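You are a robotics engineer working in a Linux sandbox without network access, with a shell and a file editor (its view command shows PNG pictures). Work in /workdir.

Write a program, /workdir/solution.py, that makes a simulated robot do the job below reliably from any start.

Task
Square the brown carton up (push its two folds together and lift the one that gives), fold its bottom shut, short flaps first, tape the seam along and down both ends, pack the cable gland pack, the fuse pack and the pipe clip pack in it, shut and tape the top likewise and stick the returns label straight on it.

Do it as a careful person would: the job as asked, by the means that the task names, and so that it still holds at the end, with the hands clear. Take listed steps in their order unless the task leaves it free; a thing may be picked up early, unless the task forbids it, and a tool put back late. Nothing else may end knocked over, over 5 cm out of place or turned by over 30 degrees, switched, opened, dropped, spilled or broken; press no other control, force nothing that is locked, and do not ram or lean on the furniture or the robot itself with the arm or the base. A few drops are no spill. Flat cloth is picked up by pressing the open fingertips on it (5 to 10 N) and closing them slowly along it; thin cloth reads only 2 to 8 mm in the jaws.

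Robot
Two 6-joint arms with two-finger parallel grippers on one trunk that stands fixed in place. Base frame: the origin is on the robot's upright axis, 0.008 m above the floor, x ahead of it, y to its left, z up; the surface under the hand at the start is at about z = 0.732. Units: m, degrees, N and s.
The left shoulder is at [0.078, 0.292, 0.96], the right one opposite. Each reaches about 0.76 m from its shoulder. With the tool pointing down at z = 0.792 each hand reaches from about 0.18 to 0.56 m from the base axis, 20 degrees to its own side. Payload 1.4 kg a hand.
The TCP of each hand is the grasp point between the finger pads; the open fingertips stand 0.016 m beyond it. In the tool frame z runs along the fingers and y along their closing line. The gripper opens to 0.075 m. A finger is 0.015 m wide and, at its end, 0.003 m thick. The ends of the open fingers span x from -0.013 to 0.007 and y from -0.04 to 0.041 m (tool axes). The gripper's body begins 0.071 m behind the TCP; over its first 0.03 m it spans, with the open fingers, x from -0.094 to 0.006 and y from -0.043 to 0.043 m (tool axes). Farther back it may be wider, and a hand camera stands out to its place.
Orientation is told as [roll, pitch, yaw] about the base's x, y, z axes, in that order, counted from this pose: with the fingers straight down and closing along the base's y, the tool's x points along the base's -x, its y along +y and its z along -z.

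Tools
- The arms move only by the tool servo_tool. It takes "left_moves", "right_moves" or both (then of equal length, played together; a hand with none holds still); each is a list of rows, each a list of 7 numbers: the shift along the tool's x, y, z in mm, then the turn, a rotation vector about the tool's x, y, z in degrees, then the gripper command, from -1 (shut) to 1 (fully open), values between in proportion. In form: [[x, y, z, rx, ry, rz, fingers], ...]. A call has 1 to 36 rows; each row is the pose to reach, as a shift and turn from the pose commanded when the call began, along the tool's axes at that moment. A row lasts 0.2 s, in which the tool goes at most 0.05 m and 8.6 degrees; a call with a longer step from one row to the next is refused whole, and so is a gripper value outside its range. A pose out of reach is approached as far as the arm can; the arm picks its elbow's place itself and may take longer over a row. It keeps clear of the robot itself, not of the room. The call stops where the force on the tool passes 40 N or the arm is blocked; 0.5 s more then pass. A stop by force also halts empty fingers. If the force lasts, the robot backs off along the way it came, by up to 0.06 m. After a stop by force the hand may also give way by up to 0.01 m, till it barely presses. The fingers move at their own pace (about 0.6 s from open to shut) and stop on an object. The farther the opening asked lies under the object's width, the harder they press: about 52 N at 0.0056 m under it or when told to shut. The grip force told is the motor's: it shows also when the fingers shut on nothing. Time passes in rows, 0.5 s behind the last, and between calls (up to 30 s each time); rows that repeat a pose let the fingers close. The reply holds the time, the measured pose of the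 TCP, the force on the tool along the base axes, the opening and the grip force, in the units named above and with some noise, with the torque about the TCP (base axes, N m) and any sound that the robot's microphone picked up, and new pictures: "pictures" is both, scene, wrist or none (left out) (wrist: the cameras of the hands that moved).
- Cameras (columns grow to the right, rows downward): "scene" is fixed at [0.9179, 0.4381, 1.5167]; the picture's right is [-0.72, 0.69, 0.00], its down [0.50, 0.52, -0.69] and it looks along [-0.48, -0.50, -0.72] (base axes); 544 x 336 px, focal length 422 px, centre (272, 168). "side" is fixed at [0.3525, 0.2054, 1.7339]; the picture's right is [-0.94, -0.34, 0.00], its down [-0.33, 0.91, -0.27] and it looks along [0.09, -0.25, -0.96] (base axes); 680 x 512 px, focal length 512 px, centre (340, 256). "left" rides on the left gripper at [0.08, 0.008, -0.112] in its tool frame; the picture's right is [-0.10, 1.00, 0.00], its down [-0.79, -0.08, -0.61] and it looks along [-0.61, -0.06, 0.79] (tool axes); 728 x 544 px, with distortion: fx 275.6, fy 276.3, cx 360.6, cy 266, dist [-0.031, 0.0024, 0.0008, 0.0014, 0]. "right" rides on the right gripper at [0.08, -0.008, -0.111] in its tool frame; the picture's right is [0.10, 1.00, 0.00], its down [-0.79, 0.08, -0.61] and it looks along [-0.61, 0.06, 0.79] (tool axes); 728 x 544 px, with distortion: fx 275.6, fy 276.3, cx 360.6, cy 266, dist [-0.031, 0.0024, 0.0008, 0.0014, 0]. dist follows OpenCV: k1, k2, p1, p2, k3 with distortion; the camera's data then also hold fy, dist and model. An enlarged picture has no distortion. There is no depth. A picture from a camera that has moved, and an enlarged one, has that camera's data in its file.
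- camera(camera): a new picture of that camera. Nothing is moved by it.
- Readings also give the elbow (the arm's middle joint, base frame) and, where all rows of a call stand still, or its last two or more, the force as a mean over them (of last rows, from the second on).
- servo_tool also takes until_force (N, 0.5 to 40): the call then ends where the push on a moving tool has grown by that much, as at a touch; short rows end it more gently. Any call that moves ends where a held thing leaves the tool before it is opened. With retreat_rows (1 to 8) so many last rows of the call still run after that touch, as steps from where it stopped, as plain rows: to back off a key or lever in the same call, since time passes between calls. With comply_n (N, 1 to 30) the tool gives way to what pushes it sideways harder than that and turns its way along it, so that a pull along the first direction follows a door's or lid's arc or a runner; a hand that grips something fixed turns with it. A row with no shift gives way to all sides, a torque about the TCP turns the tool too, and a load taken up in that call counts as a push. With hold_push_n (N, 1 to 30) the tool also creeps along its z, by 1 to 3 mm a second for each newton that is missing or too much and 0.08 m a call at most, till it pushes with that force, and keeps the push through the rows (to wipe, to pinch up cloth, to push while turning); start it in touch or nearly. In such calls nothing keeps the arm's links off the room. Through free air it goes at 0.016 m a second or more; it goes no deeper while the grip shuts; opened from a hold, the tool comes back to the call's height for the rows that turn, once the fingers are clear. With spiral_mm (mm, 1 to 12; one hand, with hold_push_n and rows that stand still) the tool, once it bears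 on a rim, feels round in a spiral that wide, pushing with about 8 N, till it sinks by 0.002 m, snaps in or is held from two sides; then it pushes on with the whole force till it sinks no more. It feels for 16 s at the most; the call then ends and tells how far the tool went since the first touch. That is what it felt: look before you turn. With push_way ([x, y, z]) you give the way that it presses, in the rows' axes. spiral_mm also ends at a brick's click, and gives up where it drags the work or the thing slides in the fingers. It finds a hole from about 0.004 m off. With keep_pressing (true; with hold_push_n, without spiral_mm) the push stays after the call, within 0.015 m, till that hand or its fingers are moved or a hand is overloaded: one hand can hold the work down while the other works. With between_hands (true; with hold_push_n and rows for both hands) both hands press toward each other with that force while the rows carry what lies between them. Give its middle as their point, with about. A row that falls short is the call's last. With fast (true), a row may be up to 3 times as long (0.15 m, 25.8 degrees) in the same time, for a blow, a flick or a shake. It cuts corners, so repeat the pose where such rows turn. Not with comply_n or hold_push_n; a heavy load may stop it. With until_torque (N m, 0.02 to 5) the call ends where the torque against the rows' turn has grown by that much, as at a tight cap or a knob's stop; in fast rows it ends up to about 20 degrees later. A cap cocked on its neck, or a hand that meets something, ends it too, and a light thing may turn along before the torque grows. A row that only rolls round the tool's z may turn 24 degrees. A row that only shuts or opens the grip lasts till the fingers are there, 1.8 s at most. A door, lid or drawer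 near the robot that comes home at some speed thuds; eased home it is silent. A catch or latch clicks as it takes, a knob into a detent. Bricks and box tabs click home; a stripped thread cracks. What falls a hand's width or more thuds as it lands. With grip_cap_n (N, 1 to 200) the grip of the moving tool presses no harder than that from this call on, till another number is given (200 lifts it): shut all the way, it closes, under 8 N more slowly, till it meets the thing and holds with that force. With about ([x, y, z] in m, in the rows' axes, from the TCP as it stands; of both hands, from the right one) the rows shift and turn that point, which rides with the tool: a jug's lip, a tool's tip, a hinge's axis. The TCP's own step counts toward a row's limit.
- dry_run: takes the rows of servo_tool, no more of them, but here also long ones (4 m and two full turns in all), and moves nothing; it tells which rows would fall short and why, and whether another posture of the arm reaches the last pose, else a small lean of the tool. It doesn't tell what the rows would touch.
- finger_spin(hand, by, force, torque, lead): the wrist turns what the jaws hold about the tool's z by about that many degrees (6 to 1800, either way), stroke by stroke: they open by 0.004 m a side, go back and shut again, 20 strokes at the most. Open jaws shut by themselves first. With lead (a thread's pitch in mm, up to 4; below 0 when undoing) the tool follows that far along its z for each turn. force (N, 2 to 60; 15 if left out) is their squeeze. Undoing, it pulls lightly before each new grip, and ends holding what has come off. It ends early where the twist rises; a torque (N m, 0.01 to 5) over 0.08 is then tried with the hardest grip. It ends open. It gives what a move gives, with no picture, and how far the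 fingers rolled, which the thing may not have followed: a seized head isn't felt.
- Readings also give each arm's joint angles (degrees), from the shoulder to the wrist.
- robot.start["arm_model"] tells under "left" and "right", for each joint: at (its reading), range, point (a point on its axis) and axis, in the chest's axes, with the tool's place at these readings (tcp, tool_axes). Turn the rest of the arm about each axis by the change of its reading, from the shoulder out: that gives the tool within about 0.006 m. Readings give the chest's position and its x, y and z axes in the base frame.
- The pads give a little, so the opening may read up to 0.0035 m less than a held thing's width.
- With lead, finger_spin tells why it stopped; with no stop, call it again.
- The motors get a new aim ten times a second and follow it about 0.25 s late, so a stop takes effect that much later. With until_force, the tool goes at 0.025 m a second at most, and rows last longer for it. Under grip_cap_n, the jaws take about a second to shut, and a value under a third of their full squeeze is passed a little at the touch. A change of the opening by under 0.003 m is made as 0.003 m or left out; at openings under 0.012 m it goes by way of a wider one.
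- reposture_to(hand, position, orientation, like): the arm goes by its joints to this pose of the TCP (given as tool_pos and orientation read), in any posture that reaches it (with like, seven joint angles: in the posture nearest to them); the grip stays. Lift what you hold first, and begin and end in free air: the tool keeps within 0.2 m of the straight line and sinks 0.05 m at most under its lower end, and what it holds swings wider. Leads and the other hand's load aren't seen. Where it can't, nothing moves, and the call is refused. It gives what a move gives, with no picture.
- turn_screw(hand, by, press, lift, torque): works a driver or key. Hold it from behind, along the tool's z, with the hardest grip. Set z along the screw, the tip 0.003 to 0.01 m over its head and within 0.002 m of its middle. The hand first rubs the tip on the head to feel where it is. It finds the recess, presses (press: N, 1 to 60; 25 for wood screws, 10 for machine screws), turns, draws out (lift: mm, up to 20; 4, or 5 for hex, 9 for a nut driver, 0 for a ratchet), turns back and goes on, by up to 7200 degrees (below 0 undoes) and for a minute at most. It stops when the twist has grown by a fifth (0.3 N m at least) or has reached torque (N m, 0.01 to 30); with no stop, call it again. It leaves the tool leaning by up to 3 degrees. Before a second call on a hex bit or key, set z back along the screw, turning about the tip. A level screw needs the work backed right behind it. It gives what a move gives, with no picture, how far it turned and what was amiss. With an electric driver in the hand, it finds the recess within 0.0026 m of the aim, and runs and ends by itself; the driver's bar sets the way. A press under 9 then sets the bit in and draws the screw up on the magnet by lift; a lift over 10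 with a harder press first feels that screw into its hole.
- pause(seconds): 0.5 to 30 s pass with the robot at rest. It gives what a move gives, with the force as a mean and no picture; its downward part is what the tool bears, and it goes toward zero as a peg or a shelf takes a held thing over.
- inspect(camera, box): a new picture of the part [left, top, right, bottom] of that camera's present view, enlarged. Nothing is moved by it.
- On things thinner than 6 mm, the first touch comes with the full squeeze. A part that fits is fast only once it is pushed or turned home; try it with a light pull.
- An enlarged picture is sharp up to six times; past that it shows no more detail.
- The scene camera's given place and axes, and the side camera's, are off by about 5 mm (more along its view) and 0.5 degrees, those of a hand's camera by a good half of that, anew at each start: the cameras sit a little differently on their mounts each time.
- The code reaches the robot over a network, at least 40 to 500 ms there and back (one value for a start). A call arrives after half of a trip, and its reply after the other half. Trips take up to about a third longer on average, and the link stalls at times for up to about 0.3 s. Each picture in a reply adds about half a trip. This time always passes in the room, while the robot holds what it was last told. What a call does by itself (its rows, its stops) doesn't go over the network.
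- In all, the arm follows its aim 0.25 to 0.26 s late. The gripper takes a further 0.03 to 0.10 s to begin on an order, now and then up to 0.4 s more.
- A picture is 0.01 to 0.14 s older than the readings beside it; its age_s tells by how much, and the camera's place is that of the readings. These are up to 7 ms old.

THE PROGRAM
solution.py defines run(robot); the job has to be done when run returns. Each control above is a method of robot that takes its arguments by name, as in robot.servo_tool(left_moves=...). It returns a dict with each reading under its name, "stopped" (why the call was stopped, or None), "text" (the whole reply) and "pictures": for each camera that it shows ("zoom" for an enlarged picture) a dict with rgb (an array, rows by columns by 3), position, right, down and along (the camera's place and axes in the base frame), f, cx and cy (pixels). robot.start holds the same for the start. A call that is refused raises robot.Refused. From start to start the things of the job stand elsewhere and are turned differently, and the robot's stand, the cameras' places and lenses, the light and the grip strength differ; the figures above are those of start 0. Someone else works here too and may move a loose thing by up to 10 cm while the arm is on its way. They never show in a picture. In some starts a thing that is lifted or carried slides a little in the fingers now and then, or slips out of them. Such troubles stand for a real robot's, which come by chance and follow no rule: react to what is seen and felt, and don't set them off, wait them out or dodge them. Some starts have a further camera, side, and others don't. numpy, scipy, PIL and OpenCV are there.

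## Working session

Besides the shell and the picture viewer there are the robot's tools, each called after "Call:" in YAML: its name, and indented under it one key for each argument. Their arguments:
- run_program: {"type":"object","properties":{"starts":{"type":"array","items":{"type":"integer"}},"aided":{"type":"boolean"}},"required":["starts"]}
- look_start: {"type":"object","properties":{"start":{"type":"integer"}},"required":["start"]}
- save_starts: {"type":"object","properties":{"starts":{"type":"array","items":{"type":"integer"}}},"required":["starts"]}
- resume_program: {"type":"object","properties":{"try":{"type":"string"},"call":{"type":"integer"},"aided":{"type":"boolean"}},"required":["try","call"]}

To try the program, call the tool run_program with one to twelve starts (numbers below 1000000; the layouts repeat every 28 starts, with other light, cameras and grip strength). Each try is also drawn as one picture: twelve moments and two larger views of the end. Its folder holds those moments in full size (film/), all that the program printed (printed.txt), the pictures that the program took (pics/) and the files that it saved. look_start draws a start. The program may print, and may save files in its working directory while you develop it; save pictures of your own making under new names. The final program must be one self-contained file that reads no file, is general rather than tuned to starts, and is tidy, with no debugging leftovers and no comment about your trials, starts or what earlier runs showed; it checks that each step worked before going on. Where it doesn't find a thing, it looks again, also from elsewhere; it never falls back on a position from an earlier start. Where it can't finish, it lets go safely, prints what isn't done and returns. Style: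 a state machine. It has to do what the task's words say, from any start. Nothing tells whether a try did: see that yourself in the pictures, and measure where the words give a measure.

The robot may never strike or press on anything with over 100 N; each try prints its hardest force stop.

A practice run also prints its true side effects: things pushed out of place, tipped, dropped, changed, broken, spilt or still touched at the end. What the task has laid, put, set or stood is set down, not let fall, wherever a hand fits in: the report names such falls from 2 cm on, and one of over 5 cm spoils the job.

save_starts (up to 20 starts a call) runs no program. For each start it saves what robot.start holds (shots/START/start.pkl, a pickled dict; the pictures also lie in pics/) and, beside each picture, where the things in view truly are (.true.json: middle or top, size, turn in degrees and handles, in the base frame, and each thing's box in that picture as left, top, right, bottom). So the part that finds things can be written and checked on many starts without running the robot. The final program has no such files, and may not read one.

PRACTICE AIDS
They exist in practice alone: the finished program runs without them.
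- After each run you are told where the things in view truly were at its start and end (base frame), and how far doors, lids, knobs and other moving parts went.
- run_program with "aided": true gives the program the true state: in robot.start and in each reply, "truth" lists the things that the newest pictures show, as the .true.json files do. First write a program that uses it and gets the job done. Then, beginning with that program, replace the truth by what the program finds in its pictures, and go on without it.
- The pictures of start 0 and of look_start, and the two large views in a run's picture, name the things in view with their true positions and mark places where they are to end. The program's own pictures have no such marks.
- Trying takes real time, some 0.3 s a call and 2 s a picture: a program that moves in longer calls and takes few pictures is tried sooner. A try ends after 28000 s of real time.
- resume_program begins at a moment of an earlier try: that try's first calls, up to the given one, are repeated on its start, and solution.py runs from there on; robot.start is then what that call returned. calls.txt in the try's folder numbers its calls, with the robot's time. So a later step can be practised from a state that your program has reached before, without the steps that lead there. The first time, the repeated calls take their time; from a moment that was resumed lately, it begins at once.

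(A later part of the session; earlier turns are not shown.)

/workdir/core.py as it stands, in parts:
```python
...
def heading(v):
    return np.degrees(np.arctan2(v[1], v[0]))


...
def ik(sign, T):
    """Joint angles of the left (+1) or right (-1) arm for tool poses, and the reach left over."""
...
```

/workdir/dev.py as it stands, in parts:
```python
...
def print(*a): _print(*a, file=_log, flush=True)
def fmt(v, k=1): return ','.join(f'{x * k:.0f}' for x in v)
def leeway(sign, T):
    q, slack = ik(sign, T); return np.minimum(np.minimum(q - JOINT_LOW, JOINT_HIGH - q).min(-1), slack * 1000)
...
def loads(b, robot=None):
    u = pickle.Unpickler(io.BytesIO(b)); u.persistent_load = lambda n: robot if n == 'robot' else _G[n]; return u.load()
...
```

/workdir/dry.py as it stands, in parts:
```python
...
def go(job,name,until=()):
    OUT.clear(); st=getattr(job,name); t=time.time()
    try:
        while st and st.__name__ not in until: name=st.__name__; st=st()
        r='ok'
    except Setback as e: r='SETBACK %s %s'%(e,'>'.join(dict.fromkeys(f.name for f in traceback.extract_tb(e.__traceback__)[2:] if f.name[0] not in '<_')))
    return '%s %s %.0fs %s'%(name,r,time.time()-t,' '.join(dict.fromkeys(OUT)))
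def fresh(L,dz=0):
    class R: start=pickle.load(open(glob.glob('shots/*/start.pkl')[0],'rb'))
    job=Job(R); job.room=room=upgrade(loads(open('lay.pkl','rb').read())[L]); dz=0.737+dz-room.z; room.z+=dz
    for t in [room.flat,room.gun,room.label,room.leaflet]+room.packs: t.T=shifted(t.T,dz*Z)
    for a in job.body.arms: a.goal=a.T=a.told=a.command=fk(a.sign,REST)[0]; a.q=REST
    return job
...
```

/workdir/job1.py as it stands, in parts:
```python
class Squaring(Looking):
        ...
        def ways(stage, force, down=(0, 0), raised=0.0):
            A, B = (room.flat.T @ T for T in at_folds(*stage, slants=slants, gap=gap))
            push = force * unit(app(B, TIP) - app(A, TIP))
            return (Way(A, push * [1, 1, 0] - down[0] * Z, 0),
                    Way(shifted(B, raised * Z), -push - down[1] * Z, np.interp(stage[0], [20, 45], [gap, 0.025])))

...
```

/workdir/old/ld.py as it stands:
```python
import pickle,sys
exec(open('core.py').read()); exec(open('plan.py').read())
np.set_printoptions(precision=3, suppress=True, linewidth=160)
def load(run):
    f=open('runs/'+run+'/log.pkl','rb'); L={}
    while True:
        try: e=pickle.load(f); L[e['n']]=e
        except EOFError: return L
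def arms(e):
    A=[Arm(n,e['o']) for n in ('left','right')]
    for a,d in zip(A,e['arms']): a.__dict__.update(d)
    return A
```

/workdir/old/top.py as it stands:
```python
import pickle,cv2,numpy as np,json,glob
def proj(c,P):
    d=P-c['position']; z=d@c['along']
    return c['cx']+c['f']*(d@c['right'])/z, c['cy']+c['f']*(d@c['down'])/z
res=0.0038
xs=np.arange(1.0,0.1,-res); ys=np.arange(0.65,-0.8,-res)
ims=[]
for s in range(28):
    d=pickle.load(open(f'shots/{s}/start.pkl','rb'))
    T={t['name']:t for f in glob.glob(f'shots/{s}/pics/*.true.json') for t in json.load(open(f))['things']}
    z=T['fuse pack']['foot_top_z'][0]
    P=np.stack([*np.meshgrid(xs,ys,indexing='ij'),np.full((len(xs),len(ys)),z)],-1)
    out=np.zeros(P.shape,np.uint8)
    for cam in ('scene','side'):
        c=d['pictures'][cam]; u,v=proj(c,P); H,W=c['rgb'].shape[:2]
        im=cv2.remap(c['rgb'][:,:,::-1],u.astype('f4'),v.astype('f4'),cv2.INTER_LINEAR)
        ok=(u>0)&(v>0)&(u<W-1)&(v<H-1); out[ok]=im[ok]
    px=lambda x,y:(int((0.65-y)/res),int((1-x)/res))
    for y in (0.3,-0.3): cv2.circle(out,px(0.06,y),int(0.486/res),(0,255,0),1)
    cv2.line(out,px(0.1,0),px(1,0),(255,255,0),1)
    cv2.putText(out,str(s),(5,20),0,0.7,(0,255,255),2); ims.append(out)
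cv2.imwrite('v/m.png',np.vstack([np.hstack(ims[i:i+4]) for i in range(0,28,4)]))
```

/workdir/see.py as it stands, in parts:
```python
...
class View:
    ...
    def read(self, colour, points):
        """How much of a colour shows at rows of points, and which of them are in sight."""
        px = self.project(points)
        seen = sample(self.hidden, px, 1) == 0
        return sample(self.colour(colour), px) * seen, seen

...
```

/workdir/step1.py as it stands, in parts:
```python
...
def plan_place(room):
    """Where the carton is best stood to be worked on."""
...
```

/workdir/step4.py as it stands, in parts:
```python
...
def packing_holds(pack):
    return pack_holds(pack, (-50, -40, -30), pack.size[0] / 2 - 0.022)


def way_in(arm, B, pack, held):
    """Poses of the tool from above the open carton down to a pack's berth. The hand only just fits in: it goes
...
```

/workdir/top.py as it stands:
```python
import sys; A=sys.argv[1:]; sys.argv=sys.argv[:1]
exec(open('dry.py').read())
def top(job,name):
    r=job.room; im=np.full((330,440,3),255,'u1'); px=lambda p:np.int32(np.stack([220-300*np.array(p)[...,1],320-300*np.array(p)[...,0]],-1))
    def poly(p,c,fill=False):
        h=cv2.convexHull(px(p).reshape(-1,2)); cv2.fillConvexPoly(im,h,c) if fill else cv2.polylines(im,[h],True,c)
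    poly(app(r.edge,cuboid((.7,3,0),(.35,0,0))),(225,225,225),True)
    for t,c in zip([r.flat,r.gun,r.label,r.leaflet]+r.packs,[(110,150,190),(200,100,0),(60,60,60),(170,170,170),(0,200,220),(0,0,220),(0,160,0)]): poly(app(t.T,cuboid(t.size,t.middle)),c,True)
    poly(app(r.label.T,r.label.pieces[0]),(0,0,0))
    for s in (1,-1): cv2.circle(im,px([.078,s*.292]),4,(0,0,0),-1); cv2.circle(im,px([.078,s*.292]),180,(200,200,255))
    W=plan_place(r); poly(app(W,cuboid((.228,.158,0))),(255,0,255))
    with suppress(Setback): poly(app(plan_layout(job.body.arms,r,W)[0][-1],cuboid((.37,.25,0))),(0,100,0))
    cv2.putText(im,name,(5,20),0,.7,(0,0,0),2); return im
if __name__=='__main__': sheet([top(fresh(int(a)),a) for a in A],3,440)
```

```bash
cd /workdir && cat plan.py dry.py da
```

```text
# ---------------------------------------------------------------- choosing how to hold the tool

ATTITUDES = np.array([rot(Z, az) @ rot(Y, -lean) @ rot(Z, spin - az) @ DOWN for lean in range(0, 91, 10)
                      for az in np.linspace(0, 360, max(1, round(36 * sin(lean))), endpoint=False)
                      for spin in range(0, 360, 15)])


def at(points, R, contact=TIP):
    """Tool poses, one for each attitude and point, that bring the contact to the points."""
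    points = np.reshape(points, (-1, 3))
    T = np.zeros(R.shape[:-2] + (len(points), 4, 4))
    T[..., :3, :3] = R[..., None, :, :]
    T[..., :3, 3] = points - (R @ contact)[..., None, :]
    T[..., 3, 3] = 1
    return T


class Options:
    """Sequences of poses by which an arm could do a step, rated by how well they keep from the arm's
    limits and from the obstacles, which are given for each pose. The fingers' ends may touch things."""

    def __init__(self, arm, poses, obstacles, gaps=0.0, cost=0.0, most=400, touch=True):
        poses = np.asarray(poses)
        free = arm.leeway(poses).min(1)
        cost = cost + 3 * np.exp(-free.clip(0) / 7)
        order = np.array([k for k in np.argsort(cost) if free[k] > 3], int)
        if len(order) > most:
            order = order[(np.linspace(0, 1, most) ** 2 * (len(order) - most)).astype(int) + np.arange(most)]
        if not len(order):
            raise Setback('the %s arm cannot reach' % arm.name)
        q = ik(arm.sign, poses[order])[0]
        balls = np.stack([arm.balls(q[:, k], g) for k, g in enumerate(np.broadcast_to(gaps, q.shape[1]))], 1)
        rest = np.delete(balls, [0, 1, 10, 11], -2) if touch else balls
        wanted = np.linalg.norm(rest[0, 0, :, :3] - app(poses[order[0], 0], TIP), axis=-1)
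        wanted = np.clip(0.3 * wanted, 0.005 if touch else 0.02, 0.03)
        room = np.min([(o.distance(rest[:, k, :, :3]) - rest[:, k, :, 3]) / wanted
                       for k, some in enumerate(obstacles) for o in some + TRUNK], (0, 2))
        fits = room > -0.1
        if not fits.any():
            raise Setback('the %s arm has no room' % arm.name)
        self.poses, self.balls = poses[order][fits], balls[fits]
        self.cost = (cost[order] + 3 * np.exp(-3 * room))[fits]
        self.rating = np.full(len(poses), np.inf)
        self.rating[order[fits]] = self.cost

    def beside(self, balls):
        """The costs with the other arm's balls, given for each pose, in the way."""
        room = np.min([(Balls(theirs).distance(mine[..., :3]) - mine[..., 3]).min(1)
                       for mine, theirs in zip(np.swapaxes(self.balls, 0, 1), cycle(balls))], 0)
        return self.cost + 4 * np.exp(-room / 0.015), room

    def best(self, balls=None):
        cost, room = (self.cost, np.ones(len(self.cost))) if balls is None else self.beside(balls)
        k = cost.argmin()
        if room[k] < 0.004:
            raise Setback('the arms would be in each other\'s way')
        return Plan(self.poses[k], self.balls[k], cost[k])


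Plan = namedtuple('Plan', 'poses balls cost')


def together(a, b):
    """The best plans for two arms that go through their poses side by side."""
    found = []
    for i in {0, a.beside(b.balls[b.cost.argmin()])[0].argmin()}:
        for _ in range(2):
            j = b.beside(a.balls[i])[0].argmin()
            cost = a.beside(b.balls[j])[0]
            i = cost.argmin()
        found.append((cost[i] + b.cost[j], j))
    j = min(found)[1]
    return a.best(b.balls[j]), Plan(b.poses[j], b.balls[j], b.cost[j])


def leaning(toward, within):
    """The attitudes whose fingers point within an angle of a direction, and a cost for how far they are off it."""
    along = ATTITUDES[:, :, 2] @ unit(toward)
    return ATTITUDES[along > cos(within)], 1 - along[along > cos(within)]


def gripping(toward, within):
    """Those of them in which the fingertips grip a face in that direction. Their edge on the camera's side is slippery."""
    R, off = leaning(toward, within)
    x, _, z = (toward @ R).T
    grips = (x < 0.55 * z) & (x > -0.8 * z)
    return R[grips], off[grips]


# ---------------------------------------------------------------- the carton

LENGTH, WIDTH, FLAP, BOARD, SLOT = 0.22, 0.15, 0.075, 0.004, 0.006
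OPENED, SHUT = (0, 0, 0, 0), (90, 90, 90, 90)


def cuboid(size, middle=(0, 0, 0)):
    return np.array([(x, y, z) for x in (-0.5, 0.5) for y in (-0.5, 0.5) for z in (-0.5, 0.5)]) * size + middle


def flap_frame(B, side, angle=0.0, corner=90.0):
    """The frame of an upper flap: origin on its hinge, z toward its edge, x out of its outer face. B is the
    carton's frame, with x along the seam toward the right. Sides count from there: 0 and 2 are the short ones."""
    if side % 2:
        hinge = pose((0.075 * cos(corner), 0.075 * sin(corner), 0.0505), rot(Z, 90))
    else:
        hinge = pose((0.11, 0, 0.047), rot(Z, corner - 90))
    return B @ np.diag([-1, -1, 1, 1] if side > 1 else [1] * 4) @ hinge @ pose((BOARD / 2, 0, 0), rot(Y, -angle))


def carton_pieces(B, upper=OPENED, lower=OPENED, corner=90.0):
    """The corners of the walls and flaps."""
    pieces = []
    for side in range(4):
        span, height = (LENGTH, 0.101) if side % 2 else (WIDTH, 0.094)
        pieces.append(app(flap_frame(B, side, 0, corner), cuboid((BOARD, span, height), (0, 0, -height / 2))))
        flap = cuboid((BOARD, span - SLOT, FLAP), (0, 0, FLAP / 2))
        pieces.append(app(flap_frame(B, side, upper[side], corner), flap))
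        pieces.append(app(flap_frame(B @ np.diag([1, 1, -1, 1]), side, lower[side], corner), flap))
    return pieces


def carton_blocks(B, angles=OPENED):
    """Walls and upper flaps of the standing carton. A flap whose angle is None is left out."""
    blocks = []
    for side, angle in enumerate(angles):
        span = LENGTH if side % 2 else WIDTH
        blocks.append(Block(flap_frame(B, side), (BOARD, span, 0.175), (0, 0, -0.0875)))
        if angle is not None:
            blocks.append(Block(flap_frame(B, side, angle), (BOARD, span, FLAP), (0, 0, FLAP / 2)))
    return blocks


def rim(length, width, z=0.0):
    """Points all round a rectangle."""
    t = np.linspace(-0.5, 0.5, 9)
    return np.array([p for a in t for b in (-0.5, 0.5) for p in ((a * length, b * width, z), (b * length, a * width, z))])


def spacing(poses, points, obstacles):
    """How far the points of a thing keep from the obstacles at each of its poses."""
    placed = np.swapaxes(poses[..., :3, :3] @ points.T, -1, -2) + poses[..., None, :3, 3]
    return np.min([o.distance(placed).min(-1) for o in obstacles], 0)


def places(xs, ys, yaws, z):
    return np.array([pose((x, y, z), R) for R in [rot(Z, yaw) for yaw in yaws] for x in xs for y in ys])
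"""dry.py RUN state [as] | dry.py L[,L..]|all [dz] : run the job with perfect arms and eyes"""
import os; os.environ['OMP_NUM_THREADS']='1'
exec(open('ld.py').read())
OUT=[]
def play(s,rows,options):
    for a in rows[0]:
        a.T=a.told=a.goal; a.command=rows[-1][a][0]; a.q=ik(a.sign,a.T)[0]
        a.gap=max(a.order,getattr(a,'width',0))
        if a.order>0.011: a.width=0; a.gap=a.order
        l=leeway(a.sign,np.array([r[a][0] for r in rows])).min()
        if l<0.01: OUT.append('reach(%s %s %.0f)'%([f for f in traceback.extract_stack() if f.name not in ('play','move','go')][-1].name,a.name[0],l))
    s.heard='rip snap'; return True
Body.play=play; Body.wait=lambda s,t:None
def grip(s,arm,gap,cap=200):
    f=sys._getframe(1).f_locals; arm.order=gap
    arm.width=(f['load'].width if 'load' in f else 0.004) if gap==0 else 0; arm.gap=max(gap,arm.width); return arm.gap
Body.grip=grip
Eyes.view=lambda *a,**k:None; Eyes.close_ups=lambda *a:[]; Looking.glances=lambda *a:[]
Carton.find=Thing.find=lambda *a,**k:True; Thing.find_hold=lambda s,*a:a[2]
if os.path.exists('drystub.py'): exec(open('drystub.py').read())
def go(job,name,until=()):
    OUT.clear(); st=getattr(job,name); t=time.time()
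    try:
        while st and st.__name__ not in until: name=st.__name__; st=st()
        r='ok'
    except Setback as e: r='SETBACK %s %s'%(e,'>'.join(dict.fromkeys(f.name for f in traceback.extract_tb(e.__traceback__)[2:] if f.name[0] not in '<_')))
    return '%s %s %.0fs %s'%(name,r,time.time()-t,' '.join(dict.fromkeys(OUT)))
def fresh(L,dz=0):
    class R: start=pickle.load(open(glob.glob('shots/*/start.pkl')[0],'rb'))
    job=Job(R); job.room=room=upgrade(loads(open('lay.pkl','rb').read())[L]); dz=0.737+dz-room.z; room.z+=dz
    for t in [room.flat,room.gun,room.label,room.leaflet]+room.packs: t.T=shifted(t.T,dz*Z)
    for a in job.body.arms: a.goal=a.T=a.told=a.command=fk(a.sign,REST)[0]; a.q=REST
    return job
def resumed(run,name):
    job=state(run,name.split('#')[0],int((name+'#0').split('#')[1]))['job']; upgrade(job.room); job.carton and job.carton.__dict__.setdefault('others',[])
    job.__dict__.setdefault('lost', None); job.__dict__.setdefault('done', {'pack the ' + p.name for p in job.__dict__.get('packed', [])}); job.body.__dict__.setdefault('trail',[])
    for a in job.body.arms: a.width=a.gap*(a.order==0)
    return job
def one(a):
    try: return '%d %s'%(a[0],go(fresh(*a),'arrange'))
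    except Exception: return '%d %s'%(a[0],str([(f.name,f.lineno) for f in traceback.extract_tb(sys.exc_info()[2])][-2:])+repr(sys.exc_info()[1]))
if __name__=='__main__' and len(sys.argv)>1:
    A=sys.argv[1:]
    if '_' in A[0]:
        print(go(resumed(*A[:2]),A[-1].split('#')[0]))
    else:
        import multiprocessing as mp
        with mp.Pool() as p: print('\n'.join(p.map(one,[(L,float((A+[0])[1])) for L in (sorted(loads(open('lay.pkl','rb').read())) if A[0]=='all' else map(int,A[0].split(',')))],1)))
#!/bin/sh
python3 dry.py "$@" | sed 's/check_label ok [0-9]*s//; s/st[01]:[012]\.[0-9]//g; s/aside. //g; s/slide2 //; s/reach([a-z_]* r -[0-9])//g; s/SETBACK //' | tr '\n' ';' | tr -s ' ' | cut -c1-2500
```

```bash
cd /workdir && cat job0.py && cat dev.py | head -110
```

```text
# ---------------------------------------------------------------- the job

LENS, AXIS, GAZE = np.array([0.08, 0, -0.112]), unit([-0.61, 0, 0.79]), unit([-0.36, 0, 0.93])
REST = np.array([0, -8, 98, 76, 90, 0.0])


class Looking:
    """Finding things, and the first two states of the job."""

    def __init__(self, robot):
        self.body = Body(robot)
        self.left, self.right = self.body.arms
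        self.eyes = Eyes(self.body)
        self.room, self.done, self.fold_gaps = Room(), set(), cycle((0.011, 0.007, 0.014))
        self.carton = self.work = self.home = self.park = self.lost = None

    def lookouts(self, arm, point, distances, obstacles, steep=0.55, most=400):
        """Poses from which an arm's camera looks down at a point."""
        R = ATTITUDES[(ATTITUDES @ GAZE)[:, 2] < -steep]
        poses = np.concatenate([at(point, R, LENS + d * GAZE) for d in distances])
        poses = poses[ik(arm.sign, poses[:, 0])[0][:, 1] > -20]
        far = np.abs(ik(arm.sign, poses[:, 0])[0] - arm.q).mean(1)
        other = self.body.other(arm)
        return Options(arm, poses, [obstacles + [Balls(other.balls(other.q))]], arm.gap, far / most * 10, most, touch=False)

    def rest(self, arm, obstacles, swing=0):
        self.body.travel(arm, fk(arm.sign, REST + [swing, 0, 0, 0, 0, 0])[0], obstacles, 0)

    def withdraw(self, arm):
        """An arm stops pressing, draws back and goes to rest."""
        self.body.go(arm, [arm.goal, way_out(arm)], speed=0.06)
        self.rest(arm, self.obstacles())

    def survey(self):
        """Finds the flat carton and the leaflet roughly."""
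        room, eyes = self.room, self.eyes
        air = [Block(pose((0.5, 0, room.z)), (2, 3, 0.24))]
        for swing in (10, -25):
            for arm in self.body.arms[::-1]:
                self.rest(arm, air, swing)
            views = {camera: eyes.view(camera) for camera in eyes.tones}
            for view in views.values():
                view.balance()
            found = [thing.candidates(list(views.values()), room.z, thing.region) for thing in (room.flat, room.leaflet)]
            if all(some and some[0][0] > 0.2 for some in found):
                room.flat.T, room.leaflet.T = (place(some[0][1], room.z) for some in found)
                eyes.tones = {camera: view.balance(app(room.flat.T, cuboid((0.3, 0.18, 0)))) for camera, view in views.items()}
                return self.measure
        raise Setback('the carton is not to be seen')

    def measure(self):
        """Calibrates arms and cameras on the flat carton and finds everything else in the same pictures."""
        room, body, eyes = self.room, self.body, self.eyes
        middle = room.flat.T[:3, 3]
        air = [Block(pose((0.5, 0, room.z)), (2, 3, 0.19)),
               Block(room.leaflet.T @ SLANT, (0.48, 0.14, 0.36), (0, 0.04, 0.17))]
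        shots = [Shot(camera, pose(), eyes.view(camera)) for camera in eyes.fixed]
        for arm in body.arms:
            options = self.lookouts(arm, middle, (0.28, 0.34, 0.41), air, most=4000)
            poses = options.poses[options.cost < options.cost.min() + 0.9, 0]
            q, chosen = ik(arm.sign, poses)[0], [0]
            while len(chosen) < 9:
                chosen.append(cdist(q / q.std(0), q[chosen] / q.std(0)).min(1).argmax())
            while chosen:
                body.travel(arm, poses[chosen.pop(np.abs(q[chosen] - arm.q).max(1).argmin())], air, 0)
                shots.append(Shot(arm.name, arm.told, eyes.view(arm.name)))
            for swing in (15, -20):
                self.rest(arm, air, swing)
                shots.append(Shot(arm.name, arm.told, eyes.view(arm.name)))
        errors, mounts, x = calibrate(shots, room.flat.pieces, [*middle[:2], heading(room.flat.T[:, 0]), room.z])
        for arm in body.arms:
            arm.calibrate(*errors[arm.name])
        eyes.mounts = mounts
        views, room.z = [shot.view for shot in shots], x[3]

        def slots(T):
            points = np.array([[(x, y, 0.012) for x in np.linspace(-0.039, -0.031, 9)] for y in (-0.11, -0.08, 0.08, 0.11)])
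            readings = [view.read('light', app(T, points)) for view in views]
            return np.mean(np.concatenate([np.ptp(light, axis=1)[seen.all(1)] for light, seen in readings]))

        room.flat.T = max((place(x + [0, 0, turn, 0], room.z) for turn in (0, 180)), key=slots)
        room.find_edge(views)
        room.leaflet.find(views, room.z, 0.2)
        for thing in [room.gun, room.label] + room.packs:
            if not thing.find(views, room.z, 0.4):
                self.seek(thing, air)
        return self.arrange

    def seek(self, thing, obstacles):
        """Looks from ever new places: where a thing was last, then all over its part of the table."""
        arm, views = self.right if thing is self.room.gun else self.left, []
        points = [] if thing.T is None else [app(thing.T, thing.middle)] * 2
        points += [app(self.room.edge, (x, arm.sign * y, 0)) for x, y in ((0.22, 0.35), (0.15, 0.4), (0.35, 0.3), (0.25, 0.55), (0.2, 0.1))]
        for point in points:
            with suppress(Setback):
                options = self.lookouts(arm, point, (0.3, 0.38, 0.47), obstacles, 0.7)
                lenses = options.poses[:, 0, :3] @ [*LENS, 1]
                known = sum(3 * np.exp(-np.linalg.norm(lenses - view.T[:3, 3], axis=1) / 0.1) for view in views)
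                self.body.travel(arm, options.poses[(options.cost + known).argmin(), 0], obstacles, 0)
                views += self.unscreened([self.eyes.view(arm.name)], point)
                if thing.find(views[-3:], self.room.z):
                    return
        raise Setback('the %s is not to be seen' % thing.name)

    def glances(self, point, radius):
        """Views of a place from the fixed cameras and from the hands that face it and press on nothing."""
        views = self.eyes.close_ups(point, radius)
        for arm in self.body.arms:
            if unit(point - app(arm.T, LENS)) @ arm.T[:3, :3] @ AXIS > cos(55) and not arm.force.any():
                views.append(self.eyes.view(arm.name))
        return views

    def unscreened(self, views, point):
        """Hides the carton in those views in which it stands before a point."""
        for view in views:
            if self.carton and apart(view.T, self.carton.B)[0] < apart(view.T, pose(point))[0]:
                view.hidden |= view.mask(self.carton.pieces())
        return views

    def sight(self, thing):
        """Looks where a thing is now. Returns whether it is where it was before."""
        was, middle = thing.T, app(thing.T, thing.middle)
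        if not thing.find(self.unscreened(self.glances(middle, 0.13 + thing.size.max() / 2), middle), self.room.z):
            self.seek(thing, self.obstacles())
        distance, angle = apart(was, thing.T)
        return distance < 0.015 and angle < 10

    def obstacles(self, *without):
        return self.room.around(*without) + (self.carton.blocks() if self.carton else [self.room.flat.block()])

    def glimpse(self, loose=()):
        """Looks at the carton from where the cameras are. Returns whether it was made out."""
        views = self.glances(self.carton.B[:3, 3], 0.27)
        best = self.carton.find(views, loose)
        for other in [self.carton.at(B) for B in self.carton.others if best < 0.8]:
            share = other.find(views, loose)
            if share > best + 0.05:
                best, self.carton = share, other
        if best:
            self.carton.others = []
        return best > 0

    def locate(self, loose=()):
        """Finds where the opened carton is, how square, and how its loose flaps stand."""
        for arm in [None] + [arm for arm in self.body.arms if not arm.force.any() and not arm.weight]:
            if arm:
                self.look_at(arm, self.carton.B[:3, 3], (0.3, 0.36, 0.43))
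            if self.glimpse(loose):
                return self.carton.B
        raise Setback('the carton is not as it should be')

    def fetch(self, arm, thing, planner):
        """Lifts a thing as the planner says, and returns where that has it go. If it slides in the fingers it is taken anew."""
        body, load = self.body, thing.load
        for _ in range(7):
            taken, held, spot = planner()
            body.travel(arm, backed(thing.T @ taken), self.obstacles(), load.gap)
            if not self.sight(thing):
                continue
            T = thing.T @ taken
            body.go(arm, backed(T, 0.05), speed=0.1)
            body.settle(arm)
            body.go(arm, T, speed=0.06)
            if np.linalg.norm(arm.error()) < 0.012:
                body.settle(arm, tries=1)
                if abs(body.grip(arm, 0, load.force) - load.width) < 0.005:
                    thing.held = held
                    body.go(thing.burden(arm, held), shifted(T, 0.018 * Z), speed=0.08)
                    if self.feel(arm, thing):
                        return spot
                    if thing.held is not None:
                        body.go(arm, shifted(arm.goal, (thing.T - arm.T @ inv(thing.held))[2, 3] * Z), speed=0.05)
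            self.release(arm, thing)
            self.sight(thing)
        raise Setback('the %s cannot be taken' % thing.name)

    def put(self, arm, thing, spot):
        """Carries what an arm holds to a spot, sets it down and lets go of it."""
        body = self.body
        body.travel(arm, shifted(spot @ thing.held, 0.025 * Z), self.obstacles())
        self.check_hold(arm, thing)
        body.go(arm, shifted(spot @ thing.held, 0.012 * Z), speed=0.1)
        body.settle(arm)
        body.go(arm, shifted(spot @ thing.held, -0.001 * Z), speed=0.04)
        self.release(arm, thing)
        thing.T = spot
        self.sight(thing)

    def bring(self, ways):
        """Takes the arms to their waypoints through free air, the left one first."""
        obstacles = self.obstacles()
        if self.left.clearance(ik(1, ways[self.left].T)[0], [Balls(self.right.balls(self.right.q))]) < 0.05:
            self.rest(self.right, obstacles, 10)
        for arm, way in ways.items():
            self.body.travel(arm, way.T, obstacles, way.gap)

    def slide(self, arms, path, points, around):
        """Fingertips press on top of a thing, at points of it, and lead it along a path."""
        body = self.body
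        plans = dict(zip(arms, plan_slide(arms, path, points, around)))
        self.bring({arm: Way(shifted(plan.poses[0], 0.03 * Z), gap=0) for arm, plan in plans.items()})
        body.move(**{arm.name: [plan.poses[0], Way(plan.poses[0], -6 * Z)] for arm, plan in plans.items()}, speed=0.05)
        body.move(**{arm.name: [Way(T, 4.5 * unit(T[:3, 3] - S[:3, 3]) - 6 * Z) for S, T in zip(plan.poses, plan.poses[1:])]
                     for arm, plan in plans.items()}, speed=0.06)
        ends = {arm.name: shifted(arm.goal, arm.error()) for arm in arms}
        body.move(**{name: [Way(T, -4 * Z), T, shifted(T, 0.04 * Z)] for name, T in ends.items()}, speed=0.1)

    def put_aside(self, pack, claimed):
        """Moves a pack to within easy reach and off the claimed points. One that lies too far to be taken is drawn nearer."""
        arm, room = self.left, self.room
        if not in_reach(arm, room, pack):
            path = plan_draw(room, pack, self.obstacles(pack)[1:])
            self.slide([arm], path, [pack.size[2] * Z], room.around())
            pack.T = path[-1]
            self.look_at(arm, pack.T[:3, 3], (0.25, 0.33))
            self.sight(pack)
        self.put(arm, pack, self.fetch(arm, pack, lambda: plan_aside(arm, room, pack, self.work, claimed, self.obstacles(pack))))

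    def feel(self, arm, thing):
        """Looks how a thing lies in the hand, if it is still there. Returns whether it is seen to lie much as it did."""
        was, thing.held = thing.held, None
        arm.carry()
        if not arm.gap > 0.01 > arm.order:
            return False
        seen = thing.find_hold(self.eyes.view(arm.name), arm.T, was)
        thing.held = was if seen is None else seen
        thing.burden(arm, thing.held)
        return seen is not None and apart(was, seen)[0] < 0.008

    def release(self, arm, thing):
        arm.carry()
        thing.held = None
        self.body.go(arm, arm.goal)
        self.body.grip(arm, thing.load.gap)
        back = backed(arm.goal)
        self.body.go(arm, [back, shifted(back, max(0, self.room.z + thing.size[2] + 0.02 - app(back, TIP)[2]) * Z)], speed=0.1)
        self.body.clear(arm)

    def moved(self):
        """Whether the carton is seen to have been moved since the last look."""
        was = self.carton.B
        return self.glimpse() and apart(was, self.carton.B)[0] > 0.007

    def look_at(self, arm, point, distances, steep=0.55):
        obstacles = self.obstacles()
        self.body.travel(arm, self.lookouts(arm, point, distances, obstacles, steep).best().poses[0], obstacles)

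    def stand_by(self, arm, blocks):
        """An arm goes to rest as near to the work as it can without being in the way of these blocks."""
        swing = next((swing for swing in (10, 0, -10, -20, -30) if arm.clearance(REST + [swing, 0, 0, 0, 0, 0], blocks, 0) > 0.06), -40)
        self.rest(arm, self.obstacles(), swing)

    def check_hold(self, arm, thing):
        self.feel(arm, thing)
        if thing.held is None:
            self.lost = thing
            raise Setback('the %s has slipped from the hand' % thing.name)


# ================================================================ development harness (not part of the final program)
import pickle, io, time, traceback
np.set_printoptions(precision=3, suppress=True, linewidth=160)
_G = globals(); _print = print; _log = _pk = None
def print(*a): _print(*a, file=_log, flush=True)
def fmt(v, k=1): return ','.join(f'{x * k:.0f}' for x in v)
def leeway(sign, T):
    q, slack = ik(sign, T); return np.minimum(np.minimum(q - JOINT_LOW, JOINT_HIGH - q).min(-1), slack * 1000)
class D: n = 0; truth = {}; fresh = {}; job = None; o = None; pics = 0; t0 = time.time(); views = []
class Counted:
    def __init__(s, r): s.r = r; s.start = r.start; s.Refused = r.Refused
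    def __getattr__(s, name):
        def call(**kw):
            D.n += 1
            return getattr(s.r, name)(**kw)
        return call
class Pk(pickle.Pickler):
    def persistent_id(s, o):
        if isinstance(o, Counted): return 'robot'
        if isinstance(o, type) and _G.get(o.__name__) is o: return o.__name__
def dumps(o):
    f = io.BytesIO(); Pk(f).dump(o); return f.getvalue()
def loads(b, robot=None):
    u = pickle.Unpickler(io.BytesIO(b)); u.persistent_load = lambda n: robot if n == 'robot' else _G[n]; return u.load()
def _vget(v):
    d = dict(v.__dict__, colours={}); d['rgb'] = cv2.imencode('.jpg', (v.rgb / v.gains).clip(0, 255).round().astype('u1'), [1, 97, 7, 0x111111])[1]; d['hidden'] = cv2.imencode('.png', v.hidden)[1]; return d
def _vset(v, d):
    v.__dict__.update(d); v.rgb = cv2.imdecode(d['rgb'], 1).astype('f4') * v.gains; v.hidden = cv2.imdecode(d['hidden'], 0)
View.__getstate__, View.__setstate__ = _vget, _vset
def patch(cls):
    def deco(f):
        old = getattr(cls, f.__name__); setattr(cls, f.__name__, lambda s, *a, **k: f(old, s, *a, **k)); return _G.get(f.__name__)
    return deco
def record(kind, **k): pickle.dump((kind, D.n, dumps(dict(k, truth=D.truth, fresh=list(D.fresh)))), _pk); _pk.flush()
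def carton_text():
    c = D.fresh.get('brown carton')
    d = {''.join(w[0] for w in n.split()[2:]): t['now'] for n, t in D.fresh.items() if 'now' in t}
    w = d.get('lw', d.get('rw', 180 - d.get('bw', 999)))
    return 'wall %.0f ' % w + ' '.join(f'{k}={v:.0f}' for k, v in sorted(d.items()) if k[-1] == 'f' and abs(v) > 1.5) + (' @%s y%.0f t%.0f' % (fmt(np.add(c['centre'], D.fresh.get('brown carton back wall', c)['centre']), 500), c['yaw'], c['tilt']) if c else '')
def arm_text(a): return f"{a.name[0]} {fmt(app(a.T, a.contact), 1000)} e {fmt(a.error(), 1000)} F {fmt(a.push())} g {a.gap * 1000:.0f}"
def hooks():
    @patch(Body)
    def take(old, s, o):
        D.fresh = {t['name']: t for t in o.get('truth') or []}; D.truth.update(D.fresh); D.o = o
        if o.get('stopped'): print('!STOP', D.n, o['stopped'][:150])
        for k in o:
            if 'out of reach' in k: print('!SHORT', D.n, k[:5], str(o[k])[-90:])
        h = re.findall('heard: (.*)', o.get('text', ''))
        if h and h != ['rip']: print('!SOUND', D.n, h)
        return old(s, o) if 'left_tool_pos' in o else o
    @patch(Body)
    def play(old, s, rows, options):
        for arm in rows[0]:
            T = np.array([r[arm][0] for r in rows]); T = T[leeway(arm.sign, T).argmin()]
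            if leeway(arm.sign, T) < 0.01: print('!reach', D.n + 1, arm.name, ik(arm.sign, T)[0].round(0))
        r = old(s, rows, options)
        who = [f for f in traceback.extract_stack() if f.name not in ('play', '<lambda>', 'move', 'go')][-1]
        print(' ', D.n, who.name, ' | '.join(arm_text(a) for a in rows[0]), '#', carton_text(), 'rip' * ('rip' in s.heard))
        record('move', arms=s.arms); return r
    @patch(Eyes)
    def view(old, s, camera, box=None):
        v = old(s, camera, box); v.n = D.n; record('view', view=v, camera=camera, arms=s.body.arms); return v
    @patch(Carton)
    def find(old, s, views, loose):
        r = old(s, views, loose); print('~', D.n, 'carton', r, len(views), 'share %.2f' % D.share, fmt(s.B[:3, 3], 1000), 'y%.1f c%.0f' % (heading(s.B[:, 0]), s.corner), fmt(s.upper), '#', carton_text()); record('fit', views=[v.n for v in views], pieces=carton_pieces(s.B, s.upper, s.lower, s.corner)); return r
    @patch(Thing)
    def find(old, s, views, *a):
        r = old(s, views, *a)
        if s.T is not None: record('fit', views=[v.n for v in views], pieces=[app(s.T, p) for p in s.pieces])
        if len(views) < 9: t = D.truth.get(s.name.replace('tape', 'blue tape').replace('carton', 'brown carton')); print('~', D.n, s.name, r, len(views), 'share %.2f' % D.share, r and (fmt(s.T[:2, 3], 1000), round(heading(s.T[:, 0]))), t and (fmt(t['centre'], 1000), t['yaw']))
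        return r
    @patch(Thing)
    def find_hold(old, s, view, tool, held):
        r = old(s, view, tool, held); views = [view]; t = D.fresh.get(s.name.replace('tape', 'blue tape'))
        if r is not None: record('fit', views=[v.n for v in views], pieces=[app(tool @ inv(r), p) for p in s.pieces]); d = inv(held) @ r
        print('~', D.n, 'hold', r is not None and (fmt(d[:3, 3], 1000), fmt(rotvec(d[:3, :3])), fmt(app(tool @ inv(r), s.middle), 1000)), t and (fmt(t['centre'], 1000), t['tilt'])); return r
    def fit2(*a, fit=fit):
        r = fit(*a); D.share = r[1]; return r
    _G['fit'] = fit2
    @patch(Job)
    def enter(old, s, state):
        record('state', job=s, state=state.__name__); print('=', D.n, state.__name__, '%.0fs' % (time.time() - D.t0), carton_text())
        if state.__name__ in UNTIL and D.n > (RESUME or {'n': 0})['n']:
            UNTIL.remove(state.__name__)
            if state.__name__ not in UNTIL: return None
        try: return old(s, state)
        except Setback as e:
            print('!SETBACK', D.n, e, [f.name + ':%d' % f.lineno for f in traceback.extract_tb(e.__traceback__) if f.name not in ('enter', '<lambda>')]); raise
def upgrade(room):
    room.packs.sort(key=lambda p: -p.size[2])
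    things = lambda r: [r.flat, r.gun, r.label, r.leaflet] + r.packs
    for old, new in zip(things(room), things(Room())): old.__dict__ = {**new.__dict__, **{k: v for k, v in old.__dict__.items() if k in ('T', 'held')}}
    return room
def run(robot):
    global _log, _pk
    _log, _pk = open('log.txt', 'w'), open('log.pkl', 'wb'); hooks(); robot = Counted(robot)
    if RESUME:
        e = loads(RESUME['state'], robot); job, state, D.n, D.truth = e['job'], RESUME.get('as') or e['state'], RESUME['n'], e['truth']; upgrade(job.room); job.carton and job.carton.__dict__.setdefault('others', [])
    else: job, state = Job(robot), 'survey'
    job.__dict__.setdefault('lost', None); job.__dict__.setdefault('done', {'pack the ' + p.name for p in job.__dict__.get('packed', [])}); job.body.__dict__.setdefault('trail', [dict.fromkeys(job.body.arms)]); D.job = job; job.body.take(robot.start)
    try: job.run(getattr(job, state))
    except Setback: pass
    except Exception: print('!CRASH', traceback.format_exc())
    print('= end', D.n, '%.0fs' % (time.time() - D.t0), carton_text())
```

```bash
cd /workdir && ./da 57,66,294,27; echo; python3 top.py 57 66 294 27
```

```text
57 arrange the left arm cannot reach put_aside>fetch>plan_aside>rate_holds 1s asidec;66 arrange the left arm cannot reach slide>plan_slide 2s slide2;294 arrange the left arm cannot reach put_aside>fetch>plan_aside>rate_holds 1s asidec;27 take_pack the left arm cannot reach fetch>plan_packing 5s asidec2;
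```

View /workdir/v/m.png

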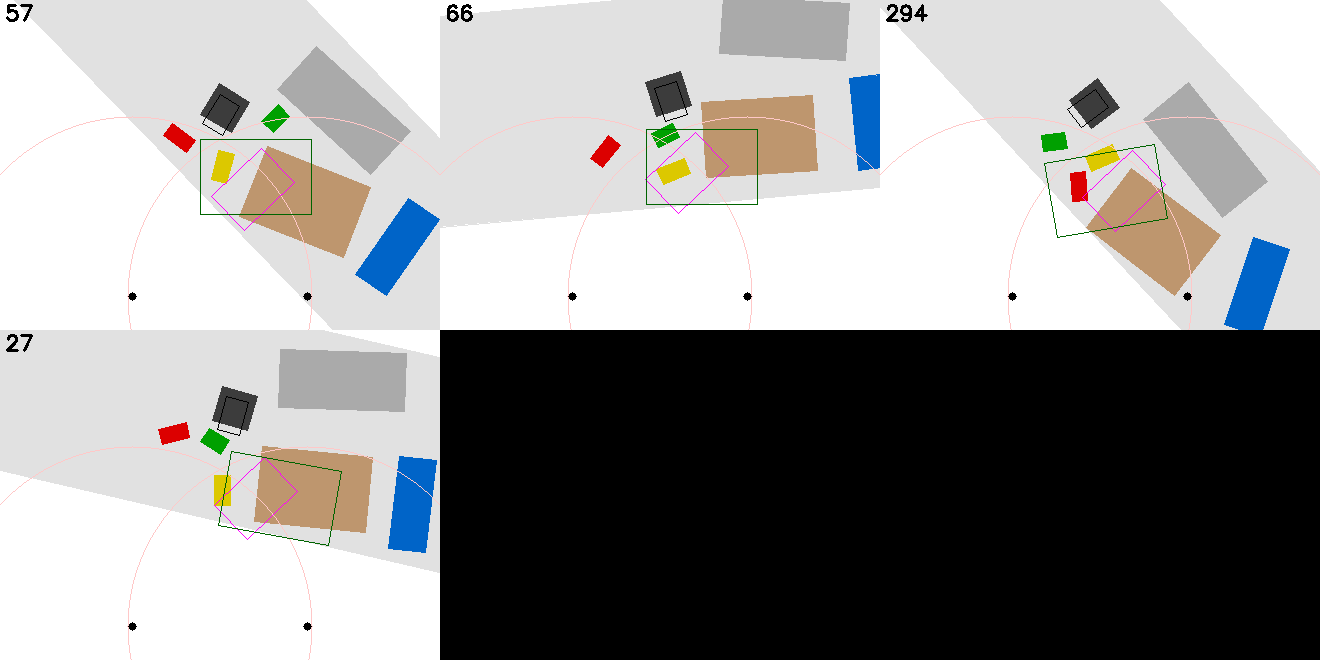

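```bash
cd /workdir && cat top.py drystub.py; sed -n 1,130p room.py
```

```text
import sys; A=sys.argv[1:]; sys.argv=sys.argv[:1]
exec(open('dry.py').read())
def top(job,name):
    r=job.room; im=np.full((330,440,3),255,'u1'); px=lambda p:np.int32(np.stack([220-300*np.array(p)[...,1],320-300*np.array(p)[...,0]],-1))
    def poly(p,c,fill=False):
        h=cv2.convexHull(px(p).reshape(-1,2)); cv2.fillConvexPoly(im,h,c) if fill else cv2.polylines(im,[h],True,c)
    poly(app(r.edge,cuboid((.7,3,0),(.35,0,0))),(225,225,225),True)
    for t,c in zip([r.flat,r.gun,r.label,r.leaflet]+r.packs,[(110,150,190),(200,100,0),(60,60,60),(170,170,170),(0,200,220),(0,0,220),(0,160,0)]): poly(app(t.T,cuboid(t.size,t.middle)),c,True)
    poly(app(r.label.T,r.label.pieces[0]),(0,0,0))
    for s in (1,-1): cv2.circle(im,px([.078,s*.292]),4,(0,0,0),-1); cv2.circle(im,px([.078,s*.292]),180,(200,200,255))
    W=plan_place(r); poly(app(W,cuboid((.228,.158,0))),(255,0,255))
    with suppress(Setback): poly(app(plan_layout(job.body.arms,r,W)[0][-1],cuboid((.37,.25,0))),(0,100,0))
    cv2.putText(im,name,(5,20),0,.7,(0,0,0),2); return im
if __name__=='__main__': sheet([top(fresh(int(a)),a) for a in A],3,440)
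@patch(Looking)
def put_aside(old,s,pack,c): OUT.append('aside'+pack.name[0]+'2'*bool(s.carton)); return old(s,pack,c)
@patch(Looking)
def slide(old,s,arms,*a): OUT.append('slide%d'%len(arms)); return old(s,arms,*a)

Labelling.shows_white=lambda *a:False; Thing.refine=lambda s,v,z,g:(1,place(g,z))
class _V:
    def read(s,c,p): return np.ones(p.shape[:-1]),np.ones(p.shape[:-1],bool)
Eyes.view=lambda *a,**k:_V()

@patch(Squaring)
def lift_by_flap(old,s):
    p=plan_stand(s.left,stand_path(s.carton,s.work),90,s.room.around()); OUT.append('st%d:%.1f'%(s.carton.lower==SHUT,p.cost)); return old(s)

if os.environ.get('J'):
    @patch(Squaring)
    def stand(old,s):
        if s.carton.B[2,2]>0.5:
            r=np.random.default_rng(int(1e4*s.room.flat.T[0,3])+len(OUT)); a=r.integers(8)*45; t=r.choice([-8,0,8]); d=float(os.environ['J'])
            s.carton.B=shifted(s.carton.B,d*rot(Z,a)@X)@pose(R=rot(Z,t)); OUT.clear(); OUT.append('(%s y%.0f)'%(fmt(s.carton.B[:2,3],1000),heading(s.carton.B[:,0])))
        return old(s)


# ---------------------------------------------------------------- the things on the table

def disc(radius, middle):
    return np.array([(radius * cos(a), radius * sin(a), 0) for a in range(0, 360, 18)]) + middle


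class Thing:
    """Something that stands on the table: the pieces of it that show a colour, the box that encloses it,
    and the stretch of table and the turns in which it is looked for."""

    def __init__(self, name, colour, pieces, size, middle, region, yaws, load=None):
        self.name, self.colour, self.pieces, self.region, self.yaws = name, colour, pieces, region, yaws
        self.size, self.middle, self.load = np.array(size), np.array([*middle, size[2] / 2]), load
        self.T = self.held = None

    def burden(self, arm, held):
        """Tells an arm that it holds the thing, with the tool at this pose in the thing's frame."""
        H, load = inv(held), self.load
        arm.carry(load.weight, app(H, load.middle), app(H, load.contact), np.column_stack([app(H, load.balls[:, :3]), load.balls[:, 3]]))
        return arm

    def find_hold(self, view, tool, held):
        """Between the jaws the thing can have slid. Returns the tool's pose in its frame, or None if it is not made out.
        Nothing can be told while the hand hides its main piece."""
        def shape(x):
            return [app(tool @ inv(held @ pose(x[:3], rot(Z, x[3]))), piece) for piece in self.pieces]

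        if app(inv(held), self.pieces[0].mean(0))[0] < -0.05:
            return held
        x, share = max((fit([view], shape, self.colour, (along, 0, out, 0), (0.02, 0.004, 0.02, 3), (0.016, 0.008, 0.004, 0.003))
                        for along, out in ((0, 0), (0.02, 0), (-0.02, 0), (0, -0.02))), key=lambda found: found[1])
        return held @ pose(x[:3] * [1, 0, 1]) if share > 0.5 else None

    def block(self, T=None):
        return Block(self.T if T is None else T, self.size, self.middle)

    def refine(self, views, z, guess):
        """Fits the thing to the views. That counts in full only if each of its pieces is seen."""
        x, share = fit(views, lambda x: [app(place(x, z), piece) for piece in self.pieces], self.colour, guess, (0.02, 0.02, 10))
        least = min(sum(len(view.edges([app(place(x, z), piece)], self.colour, 0.004)[0]) for view in views) for piece in self.pieces)
        return share * min(1, least / 15), place(x, z)

    def candidates(self, views, z, region):
        corners = np.concatenate(self.pieces)
        extent = np.sqrt(np.ptp(corners[:, 0]) * np.ptp(corners[:, 1]))
        step = 0.02 if extent > 0.2 else 0.008
        spots = patches(views, self.colour, *region, z + min(0.08, 0.9 * corners[:, 2].max()), extent)
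        radius = 5 * step + np.linalg.norm(self.middle[:2]) * 1.5
        return sorted((search(views, self.pieces, self.colour, np.array([*spot[:2], z]), radius, step, self.yaws)
                       for spot in spots), key=lambda found: -found[0])

    def find(self, views, z, enough=0.55):
        """Looks for the thing where it was last, then anywhere. Returns whether it was found."""
        tries = []
        if self.T is not None:
            tries.append(self.refine(views, z, [*self.T[:2, 3], heading(self.T[:, 0])]))
        if not tries or tries[0][0] < 0.8:
            tries += [self.refine(views, z, x) for _, x in self.candidates(views, z, self.region)[:1]]
        share, T = max(tries, key=lambda found: found[0], default=(0, None))
        if share > enough:
            self.T = T
        return share > enough


LEFT_PART, MIDDLE_PART = ((0.05, -0.3), (0.9, 0.7)), ((0.2, -0.45), (0.72, 0.25))
RIGHT_PART, BACK_PART = ((-0.05, -0.85), (0.85, -0.1)), ((0.4, -0.6), (1.0, 0.45))
FLAT = pose((0, 0, 0.0066), rot(X, 90))
LABEL_HEIGHT = 0.0755
HUB, HANDLE = disc(0.0365, (-0.001, 0.009, 0.054)), cuboid((0.126, 0.02, 0.029), (-0.125, -0.02, 0.03))
SLANT = pose(R=rot(X, -29.5))
ROLLER = np.array([0.105, -0.0555, 0.029])

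# What matters in carrying a thing: its weight and middle, its working point, balls that enclose it, its width
# between the jaws, and how wide they open and how hard they grip for it.
Load = namedtuple('Load', 'weight middle contact balls width gap force')
GUN = Load(4.3, [0, -0.01, 0.029], ROLLER,
           np.array([(0.03 * cos(a), 0.009 + 0.03 * sin(a), 0.029, 0.031) for a in range(0, 360, 60)]
                    + [(0.07, -0.04, 0.029, 0.028), (0.092, -0.05, 0.015, 0.016), (0.092, -0.05, 0.043, 0.016)]
                    + [(x, -0.02, 0.029, 0.018) for x in (-0.08, -0.11, -0.14, -0.17)]), 0.022, 0.05, 200)


def pack_load(size):
    radius = size[2] / 2
    balls = [(x, y, radius, radius) for x in np.linspace(-1, 1, 4) * (size[0] / 2 - 0.7 * radius)
             for y in np.array([-1, 1]) * (size[1] / 2 - 0.7 * radius)]
    return Load(1.0, radius * Z, radius * Z, np.array(balls), size[1], OPEN, 25)


class Room:
    """The table and what stands on it."""

    def __init__(self):
        self.z, self.edge = 0.74, None
        self.flat = Thing('carton', 'brown', carton_pieces(FLAT, corner=2), (0.37, 0.25, 0.013), (0, 0),
                          MIDDLE_PART, range(-180, 0, 10))
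        self.gun = Thing('tape gun', 'blue', [HUB, HANDLE], (0.307, 0.125, 0.058), (-0.038, -0.003),
                         RIGHT_PART, range(-90, 91, 9), GUN)
        self.label = Thing('returns label', 'white', [cuboid((0.076, 0.114, 0.0002), (0, 0, LABEL_HEIGHT))],
                           (0.12, 0.118, 0.075), (0, 0.026), LEFT_PART, range(-180, 0, 10))
        self.leaflet = Thing('leaflet', 'white', [app(SLANT, cuboid((0.42, 0.002, 0.303), (0, 0, 0.1515)))],
                             (0.42, 0.193, 0.265), (0, 0.0965), BACK_PART, range(-160, -39, 5))
        self.packs = [Thing(name, colour, [cuboid(size, (0, 0, size[2] / 2))], size, (0, 0), LEFT_PART, range(0, 180, 12), pack_load(size))
                      for name, colour, size in (('cable gland pack', 'yellow', (0.1, 0.054, 0.04)),
                                                 ('pipe clip pack', 'red', (0.095, 0.05, 0.038)),
                                                 ('fuse pack', 'green', (0.078, 0.054, 0.02)))]

    def around(self, *without):
        """What the arms have to keep clear of, apart from the carton."""
        blocks = [Block(pose((0.5, 0, self.z - 0.1)), (2, 3, 0.2)),
                  Block(self.leaflet.T @ SLANT, (0.42, 0.1, 0.31), (0, 0.05, 0.155))]
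        if self.label not in without:
            blocks.append(Block(self.label.T, (0.076, 0.114, 0.002), (0, 0, LABEL_HEIGHT)))
        loose = [thing for thing in [self.gun] + self.packs if thing not in without and thing.T is not None and thing.held is None]
        return blocks + [thing.block() for thing in [self.label] + loose]

    def find_edge(self, views):
        """Finds the table's front edge, as a frame whose x points onto the table."""
        spots = grid((0, -0.7), (0.9, 0.6), 0.005, self.z)
        light, seen = np.moveaxis([view.read('light', spots) for view in views], 1, 0)
        light = np.ma.median(np.ma.masked_array(light, seen == 0), 0).filled(np.nan).astype(np.float32)
        light[self.flat.block().distance(spots) < 0.01] = np.nan
        lines, middle = grid((-0.3, -0.4), (-0.09, 0.6), 0.005, 0), self.flat.T[:3, 3]
        best = (0, -0.15, heading(self.leaflet.T[:, 1]))
        for turn in best[2] + np.arange(-22, 23):
            outer, inner = (sample(light, (app(pose(middle, rot(Z, turn)), lines + d * X) - spots[0, 0]) / 0.005, np.nan)
                            for d in (-0.01, 0.01))
            score = np.nansum(np.clip(outer - inner, -0.04, 0.04), 0)
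            best = max(best, (score.max(), lines[0, score.argmax(), 0], turn))
```

```bash
cd /workdir && cat > t1.py <<'E'
import sys; sys.argv=sys.argv[:1]
exec(open('dry.py').read())
job=fresh(27); print(go(job,'arrange',('take_pack',)))
B=job.carton.B; print(B[:3,3],heading(B[:,0]),[ (p.T[:2,3],heading(p.T[:,0])) for p in job.room.packs])
for pack in job.room.packs:
    holds=packing_holds(pack); ways=np.array([way_in(job.left,B,pack,h) for h in holds.held[::5]]); print(job.left.leeway(ways).round(0).tolist())
print(ik(1,ways[1])[0].round(0))
lay=loads(open('lay.pkl','rb').read())
print([(L,fmt(plan_place(fresh(L).room)[:2,3],1000)) for L in sorted(lay)])
E
python3 t1.py
```

```text
stand ok 5s asidec slide2 st0:1.9 st1:1.1
[ 0.505 -0.12   0.789] -46.0 [(array([0.6 , 0.26]), np.float64(-150.00000000000003)), (array([0.721, 0.153]), np.float64(104.0)), (array([0.696, 0.016]), np.float64(58.00000000000001))]
[[-1.0, 3.0, 12.0, 14.0], [-4.0, -6.0, -14.0, -15.0], [-8.0, -8.0, -16.0, -16.0], [-1.0, 3.0, 12.0, 14.0], [-4.0, -6.0, -14.0, -15.0], [-8.0, -8.0, -16.0, -16.0]]
[[-3.0, 0.0, 10.0, 12.0], [-7.0, -9.0, -17.0, -18.0], [-11.0, -11.0, -19.0, -18.0], [-3.0, 0.0, 10.0, 12.0], [-7.0, -9.0, -17.0, -18.0], [-11.0, -11.0, -19.0, -18.0]]
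[[-0.0, 2.0, 7.0, 11.0], [-3.0, -7.0, -21.0, -20.0], [-6.0, -9.0, -23.0, -21.0], [-0.0, 2.0, 7.0, 11.0], [-3.0, -7.0, -21.0, -20.0], [-6.0, -9.0, -23.0, -21.0]]
[[43. 70. 14. 41. 87. -2.]
 [43. 78. 14. 41. 88. -2.]
 [43. 80. 14. 45. 88. -2.]
 [43. 84. 14. 42. 88. -2.]]
[(0, '435,-90'), (1, '450,-90'), (2, '435,-90'), (3, '430,-105'), (4, '435,-90'), (5, '435,-90'), (6, '440,-90'), (7, '430,-95'), (8, '415,-100'), (9, '440,-85'), (10, '430,-100'), (11, '435,-90'), (12, '425,-90'), (13, '435,-90'), (14, '445,-90'), (15, '435,-90'), (16, '435,-100'), (17, '435,-90'), (18, '435,-90'), (19, '425,-90'), (20, '435,-90'), (21, '430,-90'), (22, '430,-90'), (23, '435,-90'), (24, '435,-90'), (25, '430,-95'), (26, '425,-105'), (27, '505,-120'), (31, '445,-95'), (55, '465,-110'), (57, '435,-110'), (66, '490,-90'), (69, '410,-65'), (71, '415,-105'), (90, '400,-140'), (290, '490,-85'), (294, '430,-80'), (304, '415,-120')]
```

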